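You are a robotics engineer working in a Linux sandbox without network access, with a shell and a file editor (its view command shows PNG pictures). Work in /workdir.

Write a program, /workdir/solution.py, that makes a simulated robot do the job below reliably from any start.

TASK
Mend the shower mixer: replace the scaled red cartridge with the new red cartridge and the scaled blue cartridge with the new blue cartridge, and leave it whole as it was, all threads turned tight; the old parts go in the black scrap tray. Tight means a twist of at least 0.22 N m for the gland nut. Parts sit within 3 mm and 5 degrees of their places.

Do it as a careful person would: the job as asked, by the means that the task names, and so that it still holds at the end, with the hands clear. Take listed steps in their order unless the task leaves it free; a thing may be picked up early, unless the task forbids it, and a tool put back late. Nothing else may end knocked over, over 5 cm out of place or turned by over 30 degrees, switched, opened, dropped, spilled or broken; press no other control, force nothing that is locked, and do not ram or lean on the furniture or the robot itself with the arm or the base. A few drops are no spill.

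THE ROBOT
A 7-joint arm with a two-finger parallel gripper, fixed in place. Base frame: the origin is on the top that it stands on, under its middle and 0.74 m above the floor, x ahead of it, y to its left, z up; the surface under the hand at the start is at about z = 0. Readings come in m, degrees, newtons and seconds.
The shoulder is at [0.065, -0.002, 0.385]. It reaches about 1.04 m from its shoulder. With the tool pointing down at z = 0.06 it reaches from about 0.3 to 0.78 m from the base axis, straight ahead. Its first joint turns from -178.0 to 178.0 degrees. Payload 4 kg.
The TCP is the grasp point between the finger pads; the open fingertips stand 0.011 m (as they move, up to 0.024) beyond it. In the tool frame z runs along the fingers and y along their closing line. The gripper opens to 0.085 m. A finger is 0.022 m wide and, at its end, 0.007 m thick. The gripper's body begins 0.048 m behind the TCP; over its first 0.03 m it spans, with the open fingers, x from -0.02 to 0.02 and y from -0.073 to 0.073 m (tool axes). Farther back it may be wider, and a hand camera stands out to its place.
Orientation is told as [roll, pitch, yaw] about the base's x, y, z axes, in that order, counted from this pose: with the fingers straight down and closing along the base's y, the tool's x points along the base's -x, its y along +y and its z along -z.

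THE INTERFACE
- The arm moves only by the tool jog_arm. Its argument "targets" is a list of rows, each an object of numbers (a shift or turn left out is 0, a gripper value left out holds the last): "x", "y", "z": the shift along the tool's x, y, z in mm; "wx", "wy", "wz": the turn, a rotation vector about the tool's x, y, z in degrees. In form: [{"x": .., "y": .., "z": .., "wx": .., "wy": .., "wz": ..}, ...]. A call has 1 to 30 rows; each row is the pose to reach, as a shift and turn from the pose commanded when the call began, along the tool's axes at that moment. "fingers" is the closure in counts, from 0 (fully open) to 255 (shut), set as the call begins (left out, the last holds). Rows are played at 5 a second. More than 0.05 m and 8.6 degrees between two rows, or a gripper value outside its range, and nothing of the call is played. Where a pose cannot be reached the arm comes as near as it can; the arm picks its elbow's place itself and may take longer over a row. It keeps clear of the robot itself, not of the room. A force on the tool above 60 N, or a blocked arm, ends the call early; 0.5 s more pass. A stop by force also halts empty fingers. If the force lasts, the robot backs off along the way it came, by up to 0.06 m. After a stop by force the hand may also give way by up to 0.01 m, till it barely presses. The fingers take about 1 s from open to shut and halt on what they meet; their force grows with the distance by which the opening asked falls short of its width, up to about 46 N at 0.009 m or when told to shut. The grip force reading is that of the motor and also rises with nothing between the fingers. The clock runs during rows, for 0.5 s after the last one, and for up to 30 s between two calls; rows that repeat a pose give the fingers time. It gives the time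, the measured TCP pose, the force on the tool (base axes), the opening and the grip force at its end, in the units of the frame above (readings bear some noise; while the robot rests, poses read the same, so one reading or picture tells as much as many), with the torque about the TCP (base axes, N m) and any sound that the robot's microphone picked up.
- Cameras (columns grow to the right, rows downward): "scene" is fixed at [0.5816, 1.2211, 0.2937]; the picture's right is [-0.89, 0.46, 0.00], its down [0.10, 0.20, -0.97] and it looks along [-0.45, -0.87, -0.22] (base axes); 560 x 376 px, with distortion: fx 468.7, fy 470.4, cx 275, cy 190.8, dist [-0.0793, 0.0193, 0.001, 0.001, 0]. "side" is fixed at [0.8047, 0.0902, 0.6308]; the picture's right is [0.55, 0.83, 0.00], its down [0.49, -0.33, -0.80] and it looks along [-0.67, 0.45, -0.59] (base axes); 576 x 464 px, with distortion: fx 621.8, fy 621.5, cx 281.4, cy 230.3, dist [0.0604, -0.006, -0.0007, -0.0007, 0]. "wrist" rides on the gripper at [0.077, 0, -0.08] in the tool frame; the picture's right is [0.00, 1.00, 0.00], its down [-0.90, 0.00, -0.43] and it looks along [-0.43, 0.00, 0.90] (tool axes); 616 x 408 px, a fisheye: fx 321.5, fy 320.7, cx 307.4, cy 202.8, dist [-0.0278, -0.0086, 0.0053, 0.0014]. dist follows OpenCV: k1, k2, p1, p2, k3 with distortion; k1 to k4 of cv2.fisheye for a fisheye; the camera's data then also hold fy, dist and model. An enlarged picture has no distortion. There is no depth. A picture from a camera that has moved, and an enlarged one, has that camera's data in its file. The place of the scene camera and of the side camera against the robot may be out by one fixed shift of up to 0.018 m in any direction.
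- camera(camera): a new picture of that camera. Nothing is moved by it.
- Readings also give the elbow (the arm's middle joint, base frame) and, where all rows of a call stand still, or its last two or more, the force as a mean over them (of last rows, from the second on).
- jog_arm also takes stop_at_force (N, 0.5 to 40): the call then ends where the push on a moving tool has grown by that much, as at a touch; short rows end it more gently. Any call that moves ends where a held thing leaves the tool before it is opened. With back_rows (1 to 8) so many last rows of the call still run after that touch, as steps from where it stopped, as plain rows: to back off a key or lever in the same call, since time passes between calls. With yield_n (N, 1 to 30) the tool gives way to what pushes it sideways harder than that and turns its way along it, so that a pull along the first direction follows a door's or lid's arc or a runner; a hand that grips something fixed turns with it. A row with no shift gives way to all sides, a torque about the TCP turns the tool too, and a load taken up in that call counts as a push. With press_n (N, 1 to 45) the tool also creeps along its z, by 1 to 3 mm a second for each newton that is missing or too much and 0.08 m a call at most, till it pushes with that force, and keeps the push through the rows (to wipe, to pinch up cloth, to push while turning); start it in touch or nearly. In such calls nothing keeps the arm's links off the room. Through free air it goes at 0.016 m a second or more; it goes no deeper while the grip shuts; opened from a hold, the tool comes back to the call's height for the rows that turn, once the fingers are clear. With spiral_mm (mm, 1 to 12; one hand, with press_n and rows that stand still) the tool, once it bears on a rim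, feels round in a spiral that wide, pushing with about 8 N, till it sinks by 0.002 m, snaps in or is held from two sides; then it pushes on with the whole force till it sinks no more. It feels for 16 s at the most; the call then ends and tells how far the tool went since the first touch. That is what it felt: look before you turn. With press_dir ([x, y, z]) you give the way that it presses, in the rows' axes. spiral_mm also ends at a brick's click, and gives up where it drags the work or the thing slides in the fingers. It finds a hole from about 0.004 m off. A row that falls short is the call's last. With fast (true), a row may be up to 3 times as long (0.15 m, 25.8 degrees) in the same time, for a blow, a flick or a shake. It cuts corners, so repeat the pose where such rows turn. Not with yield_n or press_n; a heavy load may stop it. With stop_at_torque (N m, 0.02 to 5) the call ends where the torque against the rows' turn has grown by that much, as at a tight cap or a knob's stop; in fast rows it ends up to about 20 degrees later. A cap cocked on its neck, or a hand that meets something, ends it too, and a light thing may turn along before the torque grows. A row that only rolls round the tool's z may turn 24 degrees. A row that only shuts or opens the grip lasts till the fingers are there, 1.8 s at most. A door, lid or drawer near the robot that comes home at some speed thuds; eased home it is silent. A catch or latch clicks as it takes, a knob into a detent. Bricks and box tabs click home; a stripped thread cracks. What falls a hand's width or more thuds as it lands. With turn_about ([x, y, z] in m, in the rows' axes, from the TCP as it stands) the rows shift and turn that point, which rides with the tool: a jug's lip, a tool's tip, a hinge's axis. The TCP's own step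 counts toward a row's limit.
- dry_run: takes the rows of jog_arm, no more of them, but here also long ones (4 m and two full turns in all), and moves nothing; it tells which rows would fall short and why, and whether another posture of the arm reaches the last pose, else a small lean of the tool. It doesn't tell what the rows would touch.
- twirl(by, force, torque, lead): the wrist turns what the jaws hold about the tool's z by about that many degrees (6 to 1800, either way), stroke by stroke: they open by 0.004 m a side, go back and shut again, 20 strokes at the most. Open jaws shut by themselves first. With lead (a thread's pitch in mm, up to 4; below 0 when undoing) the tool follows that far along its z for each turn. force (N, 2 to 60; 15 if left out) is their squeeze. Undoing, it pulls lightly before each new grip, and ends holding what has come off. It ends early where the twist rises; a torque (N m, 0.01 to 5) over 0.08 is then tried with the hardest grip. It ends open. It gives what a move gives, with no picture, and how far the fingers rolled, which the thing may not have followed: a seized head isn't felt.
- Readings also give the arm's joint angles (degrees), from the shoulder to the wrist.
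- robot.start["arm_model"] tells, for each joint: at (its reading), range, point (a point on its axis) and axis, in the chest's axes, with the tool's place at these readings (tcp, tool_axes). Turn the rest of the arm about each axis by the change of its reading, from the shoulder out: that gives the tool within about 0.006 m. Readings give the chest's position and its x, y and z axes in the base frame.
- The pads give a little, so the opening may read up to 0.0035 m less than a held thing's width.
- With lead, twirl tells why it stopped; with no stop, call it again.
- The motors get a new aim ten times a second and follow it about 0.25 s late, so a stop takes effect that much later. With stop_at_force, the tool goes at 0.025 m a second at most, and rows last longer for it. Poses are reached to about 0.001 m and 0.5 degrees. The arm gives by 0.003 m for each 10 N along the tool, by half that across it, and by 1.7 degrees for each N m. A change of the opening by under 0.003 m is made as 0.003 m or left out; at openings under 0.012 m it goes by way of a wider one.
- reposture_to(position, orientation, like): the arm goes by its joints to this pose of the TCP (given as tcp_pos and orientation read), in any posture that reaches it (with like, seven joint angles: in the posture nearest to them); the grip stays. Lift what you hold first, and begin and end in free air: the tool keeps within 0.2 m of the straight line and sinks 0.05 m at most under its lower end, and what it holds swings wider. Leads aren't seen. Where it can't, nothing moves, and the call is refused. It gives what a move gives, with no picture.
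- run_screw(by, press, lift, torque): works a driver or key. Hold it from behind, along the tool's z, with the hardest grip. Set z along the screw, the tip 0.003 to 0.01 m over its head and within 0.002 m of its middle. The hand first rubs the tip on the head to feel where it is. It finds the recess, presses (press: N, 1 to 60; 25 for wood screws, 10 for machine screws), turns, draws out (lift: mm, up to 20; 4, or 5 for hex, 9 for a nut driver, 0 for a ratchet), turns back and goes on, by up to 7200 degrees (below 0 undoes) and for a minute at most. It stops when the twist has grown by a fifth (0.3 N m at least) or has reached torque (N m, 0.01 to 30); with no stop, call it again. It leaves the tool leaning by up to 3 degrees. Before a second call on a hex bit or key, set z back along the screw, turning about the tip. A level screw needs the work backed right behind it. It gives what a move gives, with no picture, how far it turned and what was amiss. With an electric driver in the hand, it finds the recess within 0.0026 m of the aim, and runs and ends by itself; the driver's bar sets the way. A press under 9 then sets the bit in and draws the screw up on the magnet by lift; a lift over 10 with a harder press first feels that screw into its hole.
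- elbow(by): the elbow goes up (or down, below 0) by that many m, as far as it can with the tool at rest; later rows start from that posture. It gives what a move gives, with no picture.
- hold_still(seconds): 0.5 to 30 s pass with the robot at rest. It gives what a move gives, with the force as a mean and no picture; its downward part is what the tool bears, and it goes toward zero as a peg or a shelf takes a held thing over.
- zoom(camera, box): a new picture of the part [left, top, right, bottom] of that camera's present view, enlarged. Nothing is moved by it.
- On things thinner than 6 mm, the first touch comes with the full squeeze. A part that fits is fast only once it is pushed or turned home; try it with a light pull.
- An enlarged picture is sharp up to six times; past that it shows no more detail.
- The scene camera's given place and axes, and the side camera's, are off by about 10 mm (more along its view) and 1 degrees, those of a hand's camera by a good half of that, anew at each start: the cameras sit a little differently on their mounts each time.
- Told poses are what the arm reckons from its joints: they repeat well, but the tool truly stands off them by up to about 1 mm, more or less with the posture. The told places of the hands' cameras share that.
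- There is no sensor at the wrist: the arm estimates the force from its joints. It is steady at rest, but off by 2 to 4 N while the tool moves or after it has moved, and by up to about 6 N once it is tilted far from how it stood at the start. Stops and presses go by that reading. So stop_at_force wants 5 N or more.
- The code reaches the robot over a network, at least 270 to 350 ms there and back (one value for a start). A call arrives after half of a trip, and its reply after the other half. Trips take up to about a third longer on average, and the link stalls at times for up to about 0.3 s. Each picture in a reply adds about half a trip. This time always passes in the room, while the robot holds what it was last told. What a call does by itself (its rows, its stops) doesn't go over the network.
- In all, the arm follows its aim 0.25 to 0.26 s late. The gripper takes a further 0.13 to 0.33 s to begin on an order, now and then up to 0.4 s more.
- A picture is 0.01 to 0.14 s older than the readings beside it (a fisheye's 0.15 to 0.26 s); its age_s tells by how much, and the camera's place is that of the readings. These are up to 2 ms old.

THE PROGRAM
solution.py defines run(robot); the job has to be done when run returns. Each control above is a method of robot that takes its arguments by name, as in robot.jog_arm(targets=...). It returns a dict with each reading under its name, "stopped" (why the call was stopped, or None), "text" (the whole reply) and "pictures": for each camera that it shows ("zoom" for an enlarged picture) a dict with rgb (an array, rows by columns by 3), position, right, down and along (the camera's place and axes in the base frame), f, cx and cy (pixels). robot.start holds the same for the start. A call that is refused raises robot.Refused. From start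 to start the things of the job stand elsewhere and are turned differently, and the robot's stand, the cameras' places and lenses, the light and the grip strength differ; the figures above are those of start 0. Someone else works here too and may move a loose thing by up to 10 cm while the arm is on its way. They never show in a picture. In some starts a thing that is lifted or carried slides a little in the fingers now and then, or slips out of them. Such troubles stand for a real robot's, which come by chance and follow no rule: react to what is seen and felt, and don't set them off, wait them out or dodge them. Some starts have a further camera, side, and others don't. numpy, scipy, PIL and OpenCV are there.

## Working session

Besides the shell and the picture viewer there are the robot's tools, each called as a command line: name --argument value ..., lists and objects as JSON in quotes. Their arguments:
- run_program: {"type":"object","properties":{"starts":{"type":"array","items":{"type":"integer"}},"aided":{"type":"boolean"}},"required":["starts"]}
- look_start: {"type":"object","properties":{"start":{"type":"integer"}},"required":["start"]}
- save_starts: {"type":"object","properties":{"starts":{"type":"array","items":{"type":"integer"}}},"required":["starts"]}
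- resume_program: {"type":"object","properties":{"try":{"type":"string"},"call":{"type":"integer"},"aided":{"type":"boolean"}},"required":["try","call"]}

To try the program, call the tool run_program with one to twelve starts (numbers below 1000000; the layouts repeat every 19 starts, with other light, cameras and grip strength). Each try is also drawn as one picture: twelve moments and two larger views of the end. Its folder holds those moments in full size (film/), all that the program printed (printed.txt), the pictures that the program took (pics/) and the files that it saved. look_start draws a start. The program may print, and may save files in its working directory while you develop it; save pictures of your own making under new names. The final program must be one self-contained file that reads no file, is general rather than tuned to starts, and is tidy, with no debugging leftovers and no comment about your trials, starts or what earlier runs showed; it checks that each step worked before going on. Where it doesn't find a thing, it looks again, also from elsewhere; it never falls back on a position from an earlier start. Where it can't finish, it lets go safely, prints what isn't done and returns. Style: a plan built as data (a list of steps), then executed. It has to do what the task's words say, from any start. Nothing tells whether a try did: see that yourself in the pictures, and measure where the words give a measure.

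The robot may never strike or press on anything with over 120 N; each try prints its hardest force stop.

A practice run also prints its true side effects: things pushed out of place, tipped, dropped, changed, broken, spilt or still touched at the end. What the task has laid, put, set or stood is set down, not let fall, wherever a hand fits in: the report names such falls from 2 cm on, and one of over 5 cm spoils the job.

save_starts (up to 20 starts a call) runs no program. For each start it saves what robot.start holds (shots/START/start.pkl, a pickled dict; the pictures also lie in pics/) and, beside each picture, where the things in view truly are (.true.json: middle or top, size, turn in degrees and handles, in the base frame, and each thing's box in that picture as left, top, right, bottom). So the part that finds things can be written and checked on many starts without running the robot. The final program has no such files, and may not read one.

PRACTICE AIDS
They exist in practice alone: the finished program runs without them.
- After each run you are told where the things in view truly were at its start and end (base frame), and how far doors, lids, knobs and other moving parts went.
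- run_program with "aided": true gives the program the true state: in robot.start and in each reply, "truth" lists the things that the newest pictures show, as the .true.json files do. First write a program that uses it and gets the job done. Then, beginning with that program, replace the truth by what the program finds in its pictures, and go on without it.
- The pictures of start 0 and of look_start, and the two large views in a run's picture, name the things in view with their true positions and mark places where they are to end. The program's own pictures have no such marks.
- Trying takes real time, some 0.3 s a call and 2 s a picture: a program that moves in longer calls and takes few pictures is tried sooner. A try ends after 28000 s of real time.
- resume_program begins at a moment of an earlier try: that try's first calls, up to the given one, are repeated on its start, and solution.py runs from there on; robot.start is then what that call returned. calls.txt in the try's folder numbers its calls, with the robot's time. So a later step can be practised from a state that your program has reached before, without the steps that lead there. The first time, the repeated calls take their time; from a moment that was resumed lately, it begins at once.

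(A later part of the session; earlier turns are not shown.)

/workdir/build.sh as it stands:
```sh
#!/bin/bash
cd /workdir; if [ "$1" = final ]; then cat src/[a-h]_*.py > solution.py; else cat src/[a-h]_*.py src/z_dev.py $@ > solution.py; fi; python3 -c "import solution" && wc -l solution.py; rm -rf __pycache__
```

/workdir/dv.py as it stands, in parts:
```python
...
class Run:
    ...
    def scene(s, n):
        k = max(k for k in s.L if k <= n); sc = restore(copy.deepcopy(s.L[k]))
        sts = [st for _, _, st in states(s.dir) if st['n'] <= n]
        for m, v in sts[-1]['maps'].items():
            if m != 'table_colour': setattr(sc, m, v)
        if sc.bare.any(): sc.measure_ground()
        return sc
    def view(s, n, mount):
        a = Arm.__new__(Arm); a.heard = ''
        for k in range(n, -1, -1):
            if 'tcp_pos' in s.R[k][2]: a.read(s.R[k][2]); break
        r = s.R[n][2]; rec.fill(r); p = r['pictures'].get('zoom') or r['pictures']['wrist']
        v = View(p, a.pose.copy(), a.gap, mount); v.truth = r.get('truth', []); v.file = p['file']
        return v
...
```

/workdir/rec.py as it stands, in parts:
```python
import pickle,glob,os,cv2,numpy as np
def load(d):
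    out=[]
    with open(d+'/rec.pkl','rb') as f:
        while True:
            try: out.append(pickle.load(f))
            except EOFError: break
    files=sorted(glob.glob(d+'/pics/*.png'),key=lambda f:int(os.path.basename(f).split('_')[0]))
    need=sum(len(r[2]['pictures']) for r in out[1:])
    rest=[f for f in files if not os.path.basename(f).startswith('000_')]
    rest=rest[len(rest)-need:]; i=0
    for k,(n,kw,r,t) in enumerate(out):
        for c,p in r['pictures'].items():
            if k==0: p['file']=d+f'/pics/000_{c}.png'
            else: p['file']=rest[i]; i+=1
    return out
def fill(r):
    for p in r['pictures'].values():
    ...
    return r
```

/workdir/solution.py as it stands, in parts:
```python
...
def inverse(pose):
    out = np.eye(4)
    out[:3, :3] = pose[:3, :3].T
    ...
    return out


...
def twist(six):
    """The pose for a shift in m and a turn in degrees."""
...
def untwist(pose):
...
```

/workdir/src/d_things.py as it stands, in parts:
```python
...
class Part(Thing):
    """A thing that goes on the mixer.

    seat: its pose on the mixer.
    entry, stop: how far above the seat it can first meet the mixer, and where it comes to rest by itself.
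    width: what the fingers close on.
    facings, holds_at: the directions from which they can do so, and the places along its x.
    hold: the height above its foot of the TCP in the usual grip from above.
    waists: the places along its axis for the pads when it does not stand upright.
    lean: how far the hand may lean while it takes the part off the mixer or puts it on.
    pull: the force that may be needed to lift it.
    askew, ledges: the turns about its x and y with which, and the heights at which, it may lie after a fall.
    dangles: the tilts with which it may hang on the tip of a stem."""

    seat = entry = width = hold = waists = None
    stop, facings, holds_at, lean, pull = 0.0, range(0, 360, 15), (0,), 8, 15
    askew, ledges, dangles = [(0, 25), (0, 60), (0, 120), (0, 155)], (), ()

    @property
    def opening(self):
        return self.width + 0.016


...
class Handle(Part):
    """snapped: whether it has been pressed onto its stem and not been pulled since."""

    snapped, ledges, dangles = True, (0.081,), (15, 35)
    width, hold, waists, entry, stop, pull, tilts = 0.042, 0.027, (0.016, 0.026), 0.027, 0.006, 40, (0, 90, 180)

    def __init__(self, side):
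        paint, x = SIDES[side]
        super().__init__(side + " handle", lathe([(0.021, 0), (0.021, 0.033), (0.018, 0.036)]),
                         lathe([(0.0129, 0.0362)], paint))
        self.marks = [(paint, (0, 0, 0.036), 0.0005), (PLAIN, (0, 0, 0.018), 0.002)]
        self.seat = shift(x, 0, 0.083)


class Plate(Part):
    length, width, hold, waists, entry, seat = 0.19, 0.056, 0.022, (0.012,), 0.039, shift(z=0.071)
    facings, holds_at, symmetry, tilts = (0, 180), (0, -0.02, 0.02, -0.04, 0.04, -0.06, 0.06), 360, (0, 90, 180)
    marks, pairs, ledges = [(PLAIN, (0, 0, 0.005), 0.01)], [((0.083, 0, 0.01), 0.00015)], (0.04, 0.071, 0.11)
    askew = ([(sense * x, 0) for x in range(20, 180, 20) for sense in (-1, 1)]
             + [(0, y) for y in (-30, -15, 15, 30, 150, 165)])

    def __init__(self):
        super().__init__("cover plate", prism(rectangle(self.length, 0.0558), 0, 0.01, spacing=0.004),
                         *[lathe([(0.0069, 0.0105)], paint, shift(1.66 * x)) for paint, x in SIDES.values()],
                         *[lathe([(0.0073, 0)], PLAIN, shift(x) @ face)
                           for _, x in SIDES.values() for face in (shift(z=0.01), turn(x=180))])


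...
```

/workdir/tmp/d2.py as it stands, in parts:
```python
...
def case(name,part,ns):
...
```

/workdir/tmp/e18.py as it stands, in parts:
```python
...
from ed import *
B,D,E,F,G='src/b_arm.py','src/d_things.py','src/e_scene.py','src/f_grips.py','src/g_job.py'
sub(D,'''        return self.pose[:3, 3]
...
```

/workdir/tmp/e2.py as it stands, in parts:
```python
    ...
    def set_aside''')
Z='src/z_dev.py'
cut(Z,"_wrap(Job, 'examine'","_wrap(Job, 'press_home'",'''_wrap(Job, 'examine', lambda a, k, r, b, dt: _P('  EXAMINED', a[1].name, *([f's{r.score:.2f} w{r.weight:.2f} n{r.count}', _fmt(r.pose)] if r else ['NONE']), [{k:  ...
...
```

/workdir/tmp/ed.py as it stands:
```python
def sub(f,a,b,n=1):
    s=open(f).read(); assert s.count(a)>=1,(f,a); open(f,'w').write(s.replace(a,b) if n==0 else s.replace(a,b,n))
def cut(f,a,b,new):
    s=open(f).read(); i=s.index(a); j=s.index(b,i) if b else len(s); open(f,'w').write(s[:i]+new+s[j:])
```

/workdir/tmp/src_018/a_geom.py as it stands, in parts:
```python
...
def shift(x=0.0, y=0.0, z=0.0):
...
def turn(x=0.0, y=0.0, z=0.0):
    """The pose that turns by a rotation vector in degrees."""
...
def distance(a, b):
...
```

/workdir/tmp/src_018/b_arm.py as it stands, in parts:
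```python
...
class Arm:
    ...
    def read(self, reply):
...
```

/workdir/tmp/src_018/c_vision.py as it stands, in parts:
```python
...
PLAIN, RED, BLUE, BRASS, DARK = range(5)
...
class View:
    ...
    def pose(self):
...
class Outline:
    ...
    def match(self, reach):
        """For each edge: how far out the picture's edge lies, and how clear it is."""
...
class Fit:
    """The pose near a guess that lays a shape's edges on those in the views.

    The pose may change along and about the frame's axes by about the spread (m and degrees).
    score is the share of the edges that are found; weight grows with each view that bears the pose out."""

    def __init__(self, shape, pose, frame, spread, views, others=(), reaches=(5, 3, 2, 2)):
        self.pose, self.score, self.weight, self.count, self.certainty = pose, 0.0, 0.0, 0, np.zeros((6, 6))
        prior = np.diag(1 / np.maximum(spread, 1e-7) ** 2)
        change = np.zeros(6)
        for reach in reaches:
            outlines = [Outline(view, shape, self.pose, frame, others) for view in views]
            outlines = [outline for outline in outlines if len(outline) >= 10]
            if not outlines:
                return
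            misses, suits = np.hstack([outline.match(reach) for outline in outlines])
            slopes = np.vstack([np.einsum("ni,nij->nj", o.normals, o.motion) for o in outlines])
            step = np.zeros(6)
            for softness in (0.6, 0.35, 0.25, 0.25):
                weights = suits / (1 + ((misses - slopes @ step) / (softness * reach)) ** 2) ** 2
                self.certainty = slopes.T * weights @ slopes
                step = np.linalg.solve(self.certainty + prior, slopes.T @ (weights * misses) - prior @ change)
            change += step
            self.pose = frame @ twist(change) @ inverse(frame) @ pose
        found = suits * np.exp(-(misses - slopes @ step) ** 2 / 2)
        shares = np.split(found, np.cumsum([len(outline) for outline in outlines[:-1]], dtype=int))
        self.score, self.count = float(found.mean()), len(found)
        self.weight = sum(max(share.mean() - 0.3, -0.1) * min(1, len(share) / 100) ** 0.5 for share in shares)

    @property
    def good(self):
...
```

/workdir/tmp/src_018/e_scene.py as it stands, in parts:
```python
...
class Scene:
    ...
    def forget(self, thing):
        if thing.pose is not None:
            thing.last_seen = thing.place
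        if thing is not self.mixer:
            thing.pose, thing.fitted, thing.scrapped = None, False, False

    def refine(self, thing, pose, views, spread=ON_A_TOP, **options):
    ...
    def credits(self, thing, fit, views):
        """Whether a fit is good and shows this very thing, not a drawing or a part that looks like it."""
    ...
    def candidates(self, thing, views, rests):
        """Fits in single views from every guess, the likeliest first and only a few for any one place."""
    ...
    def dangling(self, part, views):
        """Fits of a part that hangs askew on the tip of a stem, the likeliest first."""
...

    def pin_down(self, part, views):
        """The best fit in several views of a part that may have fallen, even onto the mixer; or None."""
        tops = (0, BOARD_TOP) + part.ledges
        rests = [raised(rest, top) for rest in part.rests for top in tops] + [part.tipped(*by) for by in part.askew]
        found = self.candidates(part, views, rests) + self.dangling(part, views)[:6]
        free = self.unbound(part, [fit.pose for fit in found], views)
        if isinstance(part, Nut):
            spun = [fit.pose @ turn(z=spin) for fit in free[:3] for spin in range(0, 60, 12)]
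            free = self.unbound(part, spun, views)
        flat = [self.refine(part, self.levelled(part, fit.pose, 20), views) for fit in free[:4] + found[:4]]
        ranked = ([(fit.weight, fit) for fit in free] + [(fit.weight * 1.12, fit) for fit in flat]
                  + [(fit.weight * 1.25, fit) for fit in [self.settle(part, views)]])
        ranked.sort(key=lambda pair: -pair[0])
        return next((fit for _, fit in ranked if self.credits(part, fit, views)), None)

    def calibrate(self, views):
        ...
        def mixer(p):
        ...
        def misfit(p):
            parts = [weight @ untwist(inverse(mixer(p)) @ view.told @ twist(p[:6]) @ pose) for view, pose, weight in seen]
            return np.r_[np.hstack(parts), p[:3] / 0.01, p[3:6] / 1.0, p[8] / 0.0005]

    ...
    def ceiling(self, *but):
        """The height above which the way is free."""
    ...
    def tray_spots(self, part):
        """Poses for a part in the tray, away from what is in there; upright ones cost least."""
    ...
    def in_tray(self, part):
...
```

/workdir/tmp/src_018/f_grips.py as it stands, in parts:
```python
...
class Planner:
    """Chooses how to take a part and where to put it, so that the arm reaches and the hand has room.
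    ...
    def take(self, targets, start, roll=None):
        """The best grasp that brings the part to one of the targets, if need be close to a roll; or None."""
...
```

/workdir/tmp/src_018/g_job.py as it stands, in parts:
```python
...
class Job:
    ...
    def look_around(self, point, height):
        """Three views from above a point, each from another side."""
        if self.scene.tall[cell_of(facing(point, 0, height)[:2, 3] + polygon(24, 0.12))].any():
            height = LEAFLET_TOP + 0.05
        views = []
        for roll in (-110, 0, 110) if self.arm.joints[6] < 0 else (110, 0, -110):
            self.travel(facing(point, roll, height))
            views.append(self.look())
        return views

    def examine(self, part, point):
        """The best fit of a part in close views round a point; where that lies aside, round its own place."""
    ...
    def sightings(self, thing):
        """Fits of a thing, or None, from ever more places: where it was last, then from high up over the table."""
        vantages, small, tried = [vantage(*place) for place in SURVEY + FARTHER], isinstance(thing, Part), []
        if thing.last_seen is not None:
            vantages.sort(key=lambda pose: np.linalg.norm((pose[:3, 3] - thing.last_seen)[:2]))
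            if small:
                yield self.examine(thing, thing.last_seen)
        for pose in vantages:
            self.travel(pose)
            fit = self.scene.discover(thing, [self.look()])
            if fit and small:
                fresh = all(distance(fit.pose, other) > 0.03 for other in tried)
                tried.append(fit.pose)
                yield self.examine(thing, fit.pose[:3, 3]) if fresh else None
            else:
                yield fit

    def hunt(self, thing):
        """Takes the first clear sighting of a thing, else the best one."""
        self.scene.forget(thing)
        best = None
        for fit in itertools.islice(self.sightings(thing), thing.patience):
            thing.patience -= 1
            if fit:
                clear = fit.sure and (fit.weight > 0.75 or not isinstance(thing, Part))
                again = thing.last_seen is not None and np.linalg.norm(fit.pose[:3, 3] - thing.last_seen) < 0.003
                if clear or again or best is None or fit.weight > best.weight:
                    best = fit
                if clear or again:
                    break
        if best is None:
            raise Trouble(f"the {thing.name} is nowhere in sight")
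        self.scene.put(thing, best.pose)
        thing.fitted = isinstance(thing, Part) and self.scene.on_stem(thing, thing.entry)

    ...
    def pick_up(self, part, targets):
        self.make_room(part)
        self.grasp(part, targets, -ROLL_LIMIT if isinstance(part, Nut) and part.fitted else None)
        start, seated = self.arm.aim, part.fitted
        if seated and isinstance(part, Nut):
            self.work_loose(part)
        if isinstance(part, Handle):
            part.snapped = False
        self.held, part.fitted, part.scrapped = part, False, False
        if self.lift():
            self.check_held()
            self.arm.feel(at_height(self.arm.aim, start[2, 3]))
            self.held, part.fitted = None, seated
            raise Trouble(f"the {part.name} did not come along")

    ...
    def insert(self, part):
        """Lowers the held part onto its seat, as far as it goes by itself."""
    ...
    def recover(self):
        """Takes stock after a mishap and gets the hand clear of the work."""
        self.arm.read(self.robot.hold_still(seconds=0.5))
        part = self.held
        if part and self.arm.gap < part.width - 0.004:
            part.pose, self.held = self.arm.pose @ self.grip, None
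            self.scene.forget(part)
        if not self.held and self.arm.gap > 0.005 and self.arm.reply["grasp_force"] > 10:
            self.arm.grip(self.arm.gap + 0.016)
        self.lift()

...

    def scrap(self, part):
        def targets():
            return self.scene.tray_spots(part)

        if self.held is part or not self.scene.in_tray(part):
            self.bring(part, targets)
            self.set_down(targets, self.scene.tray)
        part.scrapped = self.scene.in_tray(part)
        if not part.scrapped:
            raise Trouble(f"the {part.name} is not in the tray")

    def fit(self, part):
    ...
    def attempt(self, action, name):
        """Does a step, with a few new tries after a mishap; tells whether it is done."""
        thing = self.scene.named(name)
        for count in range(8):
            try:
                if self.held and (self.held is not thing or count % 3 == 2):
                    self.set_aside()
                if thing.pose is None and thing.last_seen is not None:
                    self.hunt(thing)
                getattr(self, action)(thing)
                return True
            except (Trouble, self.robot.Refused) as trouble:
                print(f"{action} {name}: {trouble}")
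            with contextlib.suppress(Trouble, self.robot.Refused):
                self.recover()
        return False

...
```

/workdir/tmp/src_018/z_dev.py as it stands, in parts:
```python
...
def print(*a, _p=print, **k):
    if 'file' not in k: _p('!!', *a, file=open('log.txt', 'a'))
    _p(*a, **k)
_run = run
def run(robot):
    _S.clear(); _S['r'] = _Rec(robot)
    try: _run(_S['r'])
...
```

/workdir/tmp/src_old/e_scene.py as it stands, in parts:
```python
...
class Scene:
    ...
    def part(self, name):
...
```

```bash
cd /workdir && cat > tmp/e19.py <<'E'
import sys; sys.path.insert(0,'tmp')
from ed import *
V,T,S,J='src/c_vision.py','src/d_things.py','src/e_scene.py','src/g_job.py'
sub(V,'''    score is the share of the edges that are found; weight grows with each view that bears the pose out."""
''','''    score is the share of the edges that are found; weight grows with each view that bears the pose out.
    paint grows with the red and blue edges that are found, and falls with those that are missing."""
''')
sub(V,'''        self.pose, self.score, self.weight, self.count, self.certainty = pose, 0.0, 0.0, 0, np.zeros((6, 6))
''','''        self.pose, self.certainty = pose, np.zeros((6, 6))
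        self.score = self.weight = self.paint = self.count = 0
''')
sub(V,'''min(1, len(share) / 100) ** 0.5 for share in shares)
''','''min(1, len(share) / 100) ** 0.5 for share in shares)
        self.paint = (found - 0.1)[np.isin(np.hstack([outline.paints for outline in outlines]), (RED, BLUE))].sum()
''')
sub(T,'''    dangles: the tilts with which it may hang on the tip of a stem."""
''','''    dangles: the tilts with which it may hang on the tip of a stem.
    flips: the changes of its pose that only its coloured spots give away.
    fallen: whether it lies where it has fallen."""
''')
sub(T,'''    askew, ledges, dangles = [(0, 25), (0, 60), (0, 120), (0, 155)], (), ()
''','''    askew, ledges, dangles, flips, fallen = [(0, 25), (0, 60), (0, 120), (0, 155)], (), (), (), False
''')
sub(T,'''    snapped, ledges, dangles = True, (0.081,), (15, 35)
''','''    snapped, ledges, dangles, flips = True, (0.081,), (15, 35), [shift(z=0.036) @ turn(x=180)]
''')
sub(T,'''             + [(0, y) for y in (-30, -15, 15, 30, 150, 165)])
''','''             + [(0, y) for y in (-30, -15, 15, 30, 150, 165)])
    flips = [turn(z=180), shift(z=0.01) @ turn(x=180), shift(z=0.01) @ turn(y=180)]
''')
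sub(S,'''            thing.last_seen = thing.place
        if thing is not self.mixer:
''','''            thing.last_seen = thing.pose
        if isinstance(thing, Part):
''')
sub(S,'''        found = self.candidates(part, views, rests) + self.dangling(part, views)[:6]
''','''        found = self.candidates(part, views, rests) + self.dangling(part, views)[:6]
        if part.last_seen is not None:
            found.append(self.refine(part, part.last_seen, views))
''')
sub(S,'''        return next((fit for _, fit in ranked if self.credits(part, fit, views)), None)
''','''        fits = (self.right_way(part, fit, views) for _, fit in ranked if fit.good)
        return next((fit for fit in fits if self.credits(part, fit, views)), None)
''')
sub(S,'''    def pin_down(self, part, views):''','''    def right_way(self, part, fit, views):
        """The fit, or a flipped one if that suits the coloured spots better."""
        flipped = [self.refine(part, fit.pose @ flip, views) for flip in part.flips]
        return max([fit] + [other for other in flipped if other.paint > fit.paint + 2], key=lambda fit: fit.paint)

    def pin_down(self, part, views):''')
sub(J,"(pose[:3, 3] - thing.last_seen)[:2]","(pose - thing.last_seen)[:2, 3]")
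sub(J,"self.examine(thing, thing.last_seen)","self.examine(thing, thing.last_seen[:3, 3])")
sub(J,"np.linalg.norm(fit.pose[:3, 3] - thing.last_seen) < 0.003","distance(fit.pose, thing.last_seen) < 0.003")
sub(J,'''        """Three views from above a point, each from another side."""
''','''        """Three views from above a point, each from another side."""
        height = max(height, self.scene.ceiling() + 0.025)
''')
sub(J,'''        self.held, part.fitted, part.scrapped = part, False, False
''','''        self.held, part.fitted, part.scrapped, part.fallen = part, False, False, False
''')
sub(J,'''            part.pose, self.held = self.arm.pose @ self.grip, None
''','''            part.pose, part.fallen, self.held = self.arm.pose @ self.grip, True, None
''')
sub(J,'''    def scrap(self, part):
        def targets():
            return self.scene.tray_spots(part)

        if self.held is part or not self.scene.in_tray(part):
''','''    def scrap(self, part):
        """Sets a part down in the tray; one that has fallen in is set down anew if the fingers can get at it."""
        def targets():
            return self.scene.tray_spots(part)

        anew, part.fallen = part.fallen and Planner(self.scene, part).take(targets(), self.arm.aim), False
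        if anew or self.held is part or not self.scene.in_tray(part):
''')
sub(J,'''            except (Trouble, self.robot.Refused) as trouble:
                print(f"{action} {name}: {trouble}")
            with contextlib.suppress(Trouble, self.robot.Refused):
''','''            except Exception as trouble:
                print(f"{action} {name}: {trouble}")
            with contextlib.suppress(Exception):
''')
sub(J,"            with contextlib.suppress(Trouble, self.robot.Refused):\n","            with contextlib.suppress(Exception):\n")
sub('src/z_dev.py','''    if 'file' not in k: _p('!!', *a, file=open('log.txt', 'a'))
''','''    if 'file' not in k:
        _p('!!', *a, file=open('log.txt', 'a'))
        e = __import__('sys').exc_info()[1]
        if e is not None and not isinstance(e, Trouble): _p('!! BUG', _tb.format_exc(), file=open('log.txt', 'a'))
''')
E
python3 tmp/e19.py && cat dev.py | head -60
```

```text
import numpy as np,time,glob,sys
exec(''.join(open(f).read() for f in sorted(glob.glob('src/[a-h]_*.py'))),globals())
import rec; np.set_printoptions(suppress=True,linewidth=160)
def views(run,mount):
    R=rec.load(run); a=Arm.__new__(Arm); a.heard=""; out=[]; truth=[]
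    for n,kw,r,t in R:
        if 'tcp_pos' in r: a.read(r)
        for c,p in r['pictures'].items():
            if c in('wrist','zoom'):
                rec.fill(r); v=View(p,a.pose.copy(),a.gap,mount); v.file=p['file']
                if c=='wrist': truth=r.get('truth',[])
                v.truth=truth; v.zoom=c=='zoom'; out.append(v)
    return out
def draw(v,items,scale=2,fits=()):
    im=cv2.resize(v.rgb[:,:,::-1].astype(np.uint8),None,fx=scale,fy=scale,interpolation=cv2.INTER_CUBIC)
    cs,_=cv2.findContours(v.clear.astype(np.uint8),cv2.RETR_LIST,cv2.CHAIN_APPROX_NONE)
    cv2.drawContours(im,[(c*scale).astype(np.int32) for c in cs],-1,(255,0,255),1)
    for t in items:
        o=Outline(v,t.shape,t.pose,t.pose,[x for x in items if x is not t and not isinstance(x,Tray)])
        if len(o)==0: continue
        m,s=o.match(2)
        for p,mm,ss in zip(o.pixels,m,s):
            q=(p+.5)*scale-.5
            cv2.circle(im,(int(q[0]*16),int(q[1]*16)),12,(0,255,0) if ss>.5 and abs(mm)<1 else (0,255,255) if ss>.5 else (0,0,255),-1,cv2.LINE_AA,4)
    return im
def groundmap(sc):
    im=np.zeros(CELLS+(3,),np.uint8); im[sc.paper]=(160,160,160); im[sc.wooden]=(40,60,90); im[sc.bare]=(60,160,60); im[sc.tall]=(255,255,255)
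    for t in sc.known():
        for s in t.shape.solids:
            i,j=cell_of(apply(t.pose,s.corners)); cv2.fillConvexPoly(im,cv2.convexHull(np.c_[j,i].astype(np.int32)),(0,140,255))
    return im[::-1,::-1].copy()
def tr(truth,name):
    for t in truth:
        if name in t['name']: return t
def fmt(p): return f"{np.round(p[:3,3]*1000,1)} yaw {heading(p[:3,0] if p[2,2]>.9 else p[:3,2]):.1f} tilt {angle(p[:3,2],UP):.1f}"
import gzip,pickle
def restore(st):
    sc=Scene(); sc.mount.error=st['mount']
    for k,v in st['maps'].items(): setattr(sc,k,v)
    if sc.bare.any(): sc.measure_ground()
    for n,d in st['things'].items(): sc.named(n).__dict__.update(d)
    return sc
def looks(run):
    out=[]
    with open(run+'/looks.pkl','rb') as f:
        while True:
            try: out.append(pickle.load(f))
            except EOFError: return out
def states(run): return pickle.load(gzip.open(run+'/states.pkl.gz'))
```

```bash
cd /workdir && python3 - <<'E'
import sys; sys.path.insert(0,'tmp')
from ed import *
sub('dev.py',"    return sc\ndef looks","    for t in [sc.mixer,sc.tray]+sc.parts:\n        if t.last_seen is not None and t.last_seen.ndim==1: t.last_seen=shift(*t.last_seen)\n    return sc\ndef looks")
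E
cat > tmp/d3.py <<'E'
import sys,re; sys.path.insert(0,'.'); sys.path.insert(0,'tmp')
from dv import *
from d2 import case
cases=[]
for f in sorted(glob.glob('runs/01[568]_*/log.txt')):
    L=open(f).read().split('\n'); seen=set()
    for i,l in enumerate(L):
        m=re.match(r'  DROP (cover plate|\w+ handle)',l)
        if m:
            ns=[]
            for l2 in L[i:i+14]:
                k=re.match(r'  look #(\d+)',l2)
                if k: ns.append(int(k.group(1)))
                if 'pin_down' in l2 and len(ns)>=3: cases.append((f.split('/')[1],m.group(1),tuple(ns[-3:]))); break
print(len(cases))
for c in cases[int(sys.argv[1])::2]:
    try: case(*c)
    except Exception as e: print(c,'ERR',repr(e),flush=True)
E
(timeout 570 python3 -u tmp/d3.py 0 > tmp/d3_0.txt 2>&1 &) ; timeout 570 python3 -u tmp/d3.py 1 > tmp/d3_1.txt 2>&1; sleep 3; cat tmp/d3_?.txt
```

```text
33
016_start300 red handle (27, 29, 32) s0.80 w1.51 n654 [223.3 679.6   0.3] yaw 0.0 tilt 0.0 err [-0.7 -0.4  0.3] 0 cpu25
016_start300 cover plate (132, 135, 138) s0.87 w1.73 n860 [432.1 468.    0. ] yaw 77.7 tilt 0.0 err [ 0.1 -0.   0. ] 0 cpu27
016_start302 cover plate (55, 58, 61) s0.86 w1.70 n860 [451.4 489.3  -0.3] yaw 59.8 tilt 0.0 err [ 0.4 -0.7 -0.3] 0 cpu22
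016_start303 blue handle (60, 62, 65) s0.72 w1.28 n428 [319.8 434.2  21.4] yaw 170.3 tilt 90.0 err [0.1 0.2 0.4] 90 cpu14
016_start306 blue handle (40, 42, 45) s0.70 w0.40 n162 [639.3 823.5   8.3] yaw 102.2 tilt 25.2 err [355.3 709.2   3.6] 90 cpu13
016_start306 red handle (526, 529, 532) s0.45 w0.37 n438 [567.2 298.1  21.3] yaw 51.8 tilt 90.0 err [-0.7 -1.8  0.3] 90 cpu16
016_start309 blue handle (70, 73, 76) s0.73 w1.29 n654 [293.4 604.2   0. ] yaw 0.0 tilt 0.0 err [0.4 0.2 0. ] 0 cpu30
016_start312 red handle (27, 30, 33) s0.71 w0.56 n96 [331.6 -92.9  42.4] yaw 166.9 tilt 122.2 err [   45.8 -1681.4   751.8] 90 cpu14
016_start316 red handle (28, 30, 33) s0.74 w1.34 n653 [343.9 382.9  -0.1] yaw -0.0 tilt 0.0 err [-0.1 -0.1 -0.1] 0 cpu20
016_start316 cover plate (90, 93, 96) s0.90 w1.78 n616 [233.  532.3  14.7] yaw -178.6 tilt 168.6 err [-0.9 -0.8 -0.2] 170 cpu29
018_start412 red handle (384, 387, 390) s0.77 w0.90 n306 [244.4 528.2  -0.2] yaw -0.0 tilt 0.0 err [ 0.4  0.2 -0.2] 0 cpu19
018_start501 cover plate (72, 75, 78) s0.87 w1.72 n860 [208.5 463.6  -0.1] yaw 75.2 tilt 0.0 err [ 0.5  0.6 -0.1] 0 cpu32
018_start503 cover plate (54, 57, 60) s0.82 w1.58 n860 [448.6 426.2  -0.5] yaw 59.4 tilt 0.0 err [ 0.6  1.2 -0.5] 0 cpu29
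018_start505 blue handle (73, 75, 77) s0.46 w0.35 n277 [  1.3 768.7   9.7] yaw 38.5 tilt 69.2 err [-74.5 582.2  -1.9] 0 cpu15
018_start509 red handle (27, 29, 32) s0.76 w1.38 n656 [199.3 731.9   0.4] yaw 0.0 tilt 0.0 err [ 0.3 -0.1  0.4] 0 cpu27
33
016_start300 blue handle (56, 59, 62) s0.78 w1.44 n656 [496.7 367.3   0.1] yaw -0.0 tilt 0.0 err [-0.3  0.3  0.1] 0 cpu16
016_start301 blue handle (43, 46, 49) s0.71 w0.56 n95 [-247.1  539.7  113.9] yaw -75.6 tilt 158.5 err [  123.5 -1018.7   816.1] 90 cpu30
016_start303 red handle (28, 31, 34) s0.76 w1.37 n648 [519.2 402.4   0.1] yaw 0.0 tilt 0.0 err [0.2 0.4 0.1] 0 cpu19
016_start304 red handle (27, 30, 33) s0.74 w1.31 n357 [438.8 492.2  36.1] yaw -11.9 tilt 180.0 err [-0.2 -0.8  0.1] 180 cpu13
016_start306 cover plate (507, 510, 513) s0.79 w1.43 n799 [460.7 449.3  71.1] yaw -148.2 tilt 0.1 err [ 0.7 -0.7  0.1] 0 cpu12
016_start309 red handle (27, 29, 32) s0.70 w1.20 n472 [461.4 585.9  20.6] yaw 22.4 tilt 90.0 err [ 1.  -0.3 -0.4] 90 cpu20
016_start309 cover plate (100, 103, 106) s0.82 w1.57 n720 [245.1 424.9   9.2] yaw 132.5 tilt 180.0 err [ 0.1 -0.1 -0.8] 180 cpu29
016_start314 red handle (27, 30, 33) s0.80 w1.49 n652 [196.9 461.8  -0.1] yaw -0.0 tilt 0.0 err [ 0.9 -0.2 -0.1] 0 cpu33
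016_start316 blue handle (59, 62, 65) s0.79 w1.47 n654 [387.7 512.4   0.2] yaw -0.0 tilt 0.0 err [-0.3 -0.6  0.2] 0 cpu22
018_start412 cover plate (366, 368, 371) s0.78 w1.44 n852 [452.5 490.7  70.8] yaw 78.0 tilt 0.0 err [ 0.5  0.7 -0.2] 0 cpu9
018_start500 cover plate (376, 379, 382) s0.77 w1.40 n851 [413.7 534.5  70.5] yaw 36.1 tilt 0.1 err [-0.3  1.5 -0.5] 0 cpu10
018_start502 blue handle (365, 367, 370) s0.69 w1.20 n439 [562.6 126.5  20.8] yaw 123.2 tilt 90.0 err [-0.3 -0.5 -0.2] 90 cpu23
018_start505 red handle (26, 29, 32) s0.81 w1.52 n368 [233.7 525.1  40.4] yaw 173.6 tilt 163.4 err [-0.5  0.7  1.1] 163 cpu20
018_start508 cover plate (55, 58, 61) s0.83 w1.59 n661 [366.  536.7   9.2] yaw -88.9 tilt 180.0 err None None cpu26
018_start511 cover plate (273, 275, 278) s0.86 w1.66 n860 [382.  488.8   4.7] yaw 63.2 tilt 9.6 err [ 0.8  0.4 -0.4] 10 cpu29
018_start517 red handle (341, 343, 346) s0.77 w1.43 n614 [584.1  23.1   0.4] yaw -0.0 tilt 0.0 err [-1.9  1.1  0.4] 0 cpu30
```

```bash
cd /workdir && awk 'length>120{print FILENAME": "FNR": "length}' src/[a-h]_*.py; (timeout 560 python3 -u mock.py q 0 0 1 2 3 4 5 6 7 8 9 > tmp/mk0.txt 2>&1 &); timeout 560 python3 -u mock.py q 0 10 11 12 13 14 15 16 17 18 > tmp/mk1.txt 2>&1; sleep 25; cat tmp/mk0.txt tmp/mk1.txt | grep -v 'is mended'
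```

```text
src/e_scene.py: 295: 122
0 t 768 calls 259 pics 55 cpu 16 worst [np.float64(0.009), 9, 150] []
1 t 764 calls 259 pics 55 cpu 15 worst [np.float64(0.009), 9, 150] []
2 t 763 calls 259 pics 57 cpu 11 worst [np.float64(0.037), 9, 151] []
     down new blue cartridge [217.9 217.5  17.3] yaw -0.0 tilt 99.5 lean 0
3 t 839 calls 279 pics 61 cpu 19 worst [np.float64(0.02), 9, 154] []
4 t 764 calls 259 pics 55 cpu 8 worst [np.float64(0.034), 9, 150] []
5 t 771 calls 259 pics 57 cpu 14 worst [np.float64(0.01), 9, 153] []
6 t 767 calls 260 pics 55 cpu 10 worst [np.float64(0.013), 9, 150] []
7 t 769 calls 260 pics 55 cpu 10 worst [np.float64(0.027), 9, 152] []
8 t 770 calls 259 pics 55 cpu 9 worst [np.float64(0.029), 9, 154] []
9 t 762 calls 259 pics 55 cpu 11 worst [np.float64(0.01), 9, 150] []
10 t 766 calls 259 pics 55 cpu 15 worst [np.float64(0.04), 9, 150] []
11 t 768 calls 260 pics 55 cpu 13 worst [np.float64(0.02), 9, 150] []
12 t 774 calls 260 pics 56 cpu 13 worst [np.float64(0.007), 9, 150] []
13 t 766 calls 259 pics 55 cpu 9 worst [np.float64(0.021), 9, 151] []
14 t 771 calls 259 pics 55 cpu 11 worst [np.float64(0.007), 9, 154] []
15 t 766 calls 259 pics 56 cpu 9 worst [np.float64(0.018), 9, 152] []
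16 t 765 calls 259 pics 55 cpu 10 worst [np.float64(0.042), 9, 150] []
17 t 768 calls 259 pics 56 cpu 9 worst [np.float64(0.018), 9, 151] []
18 t 765 calls 259 pics 55 cpu 10 worst [np.float64(0.007), 9, 150] []
```

```bash
cd /workdir && python3 - <<'E'
import sys; sys.path.insert(0,'tmp')
from ed import *
sub('src/e_scene.py','''            parts = [weight @ untwist(inverse(mixer(p)) @ view.told @ twist(p[:6]) @ pose) for view, pose, weight in seen]
            return np.r_[np.hstack(parts), p[:3] / 0.01, p[3:6] / 1.0, p[8] / 0.0005]''','''            back, error = inverse(mixer(p)), twist(p[:6])
            misses = [weight @ untwist(back @ view.told @ error @ pose) for view, pose, weight in seen]
            return np.r_[np.hstack(misses), p[:3] / 0.01, p[3:6] / 1.0, p[8] / 0.0005]''')
E
./build.sh && cp -r src tmp/src_019; python3 -m pyflakes solution.py 2>/dev/null | head
```

```text
1998 solution.py
```

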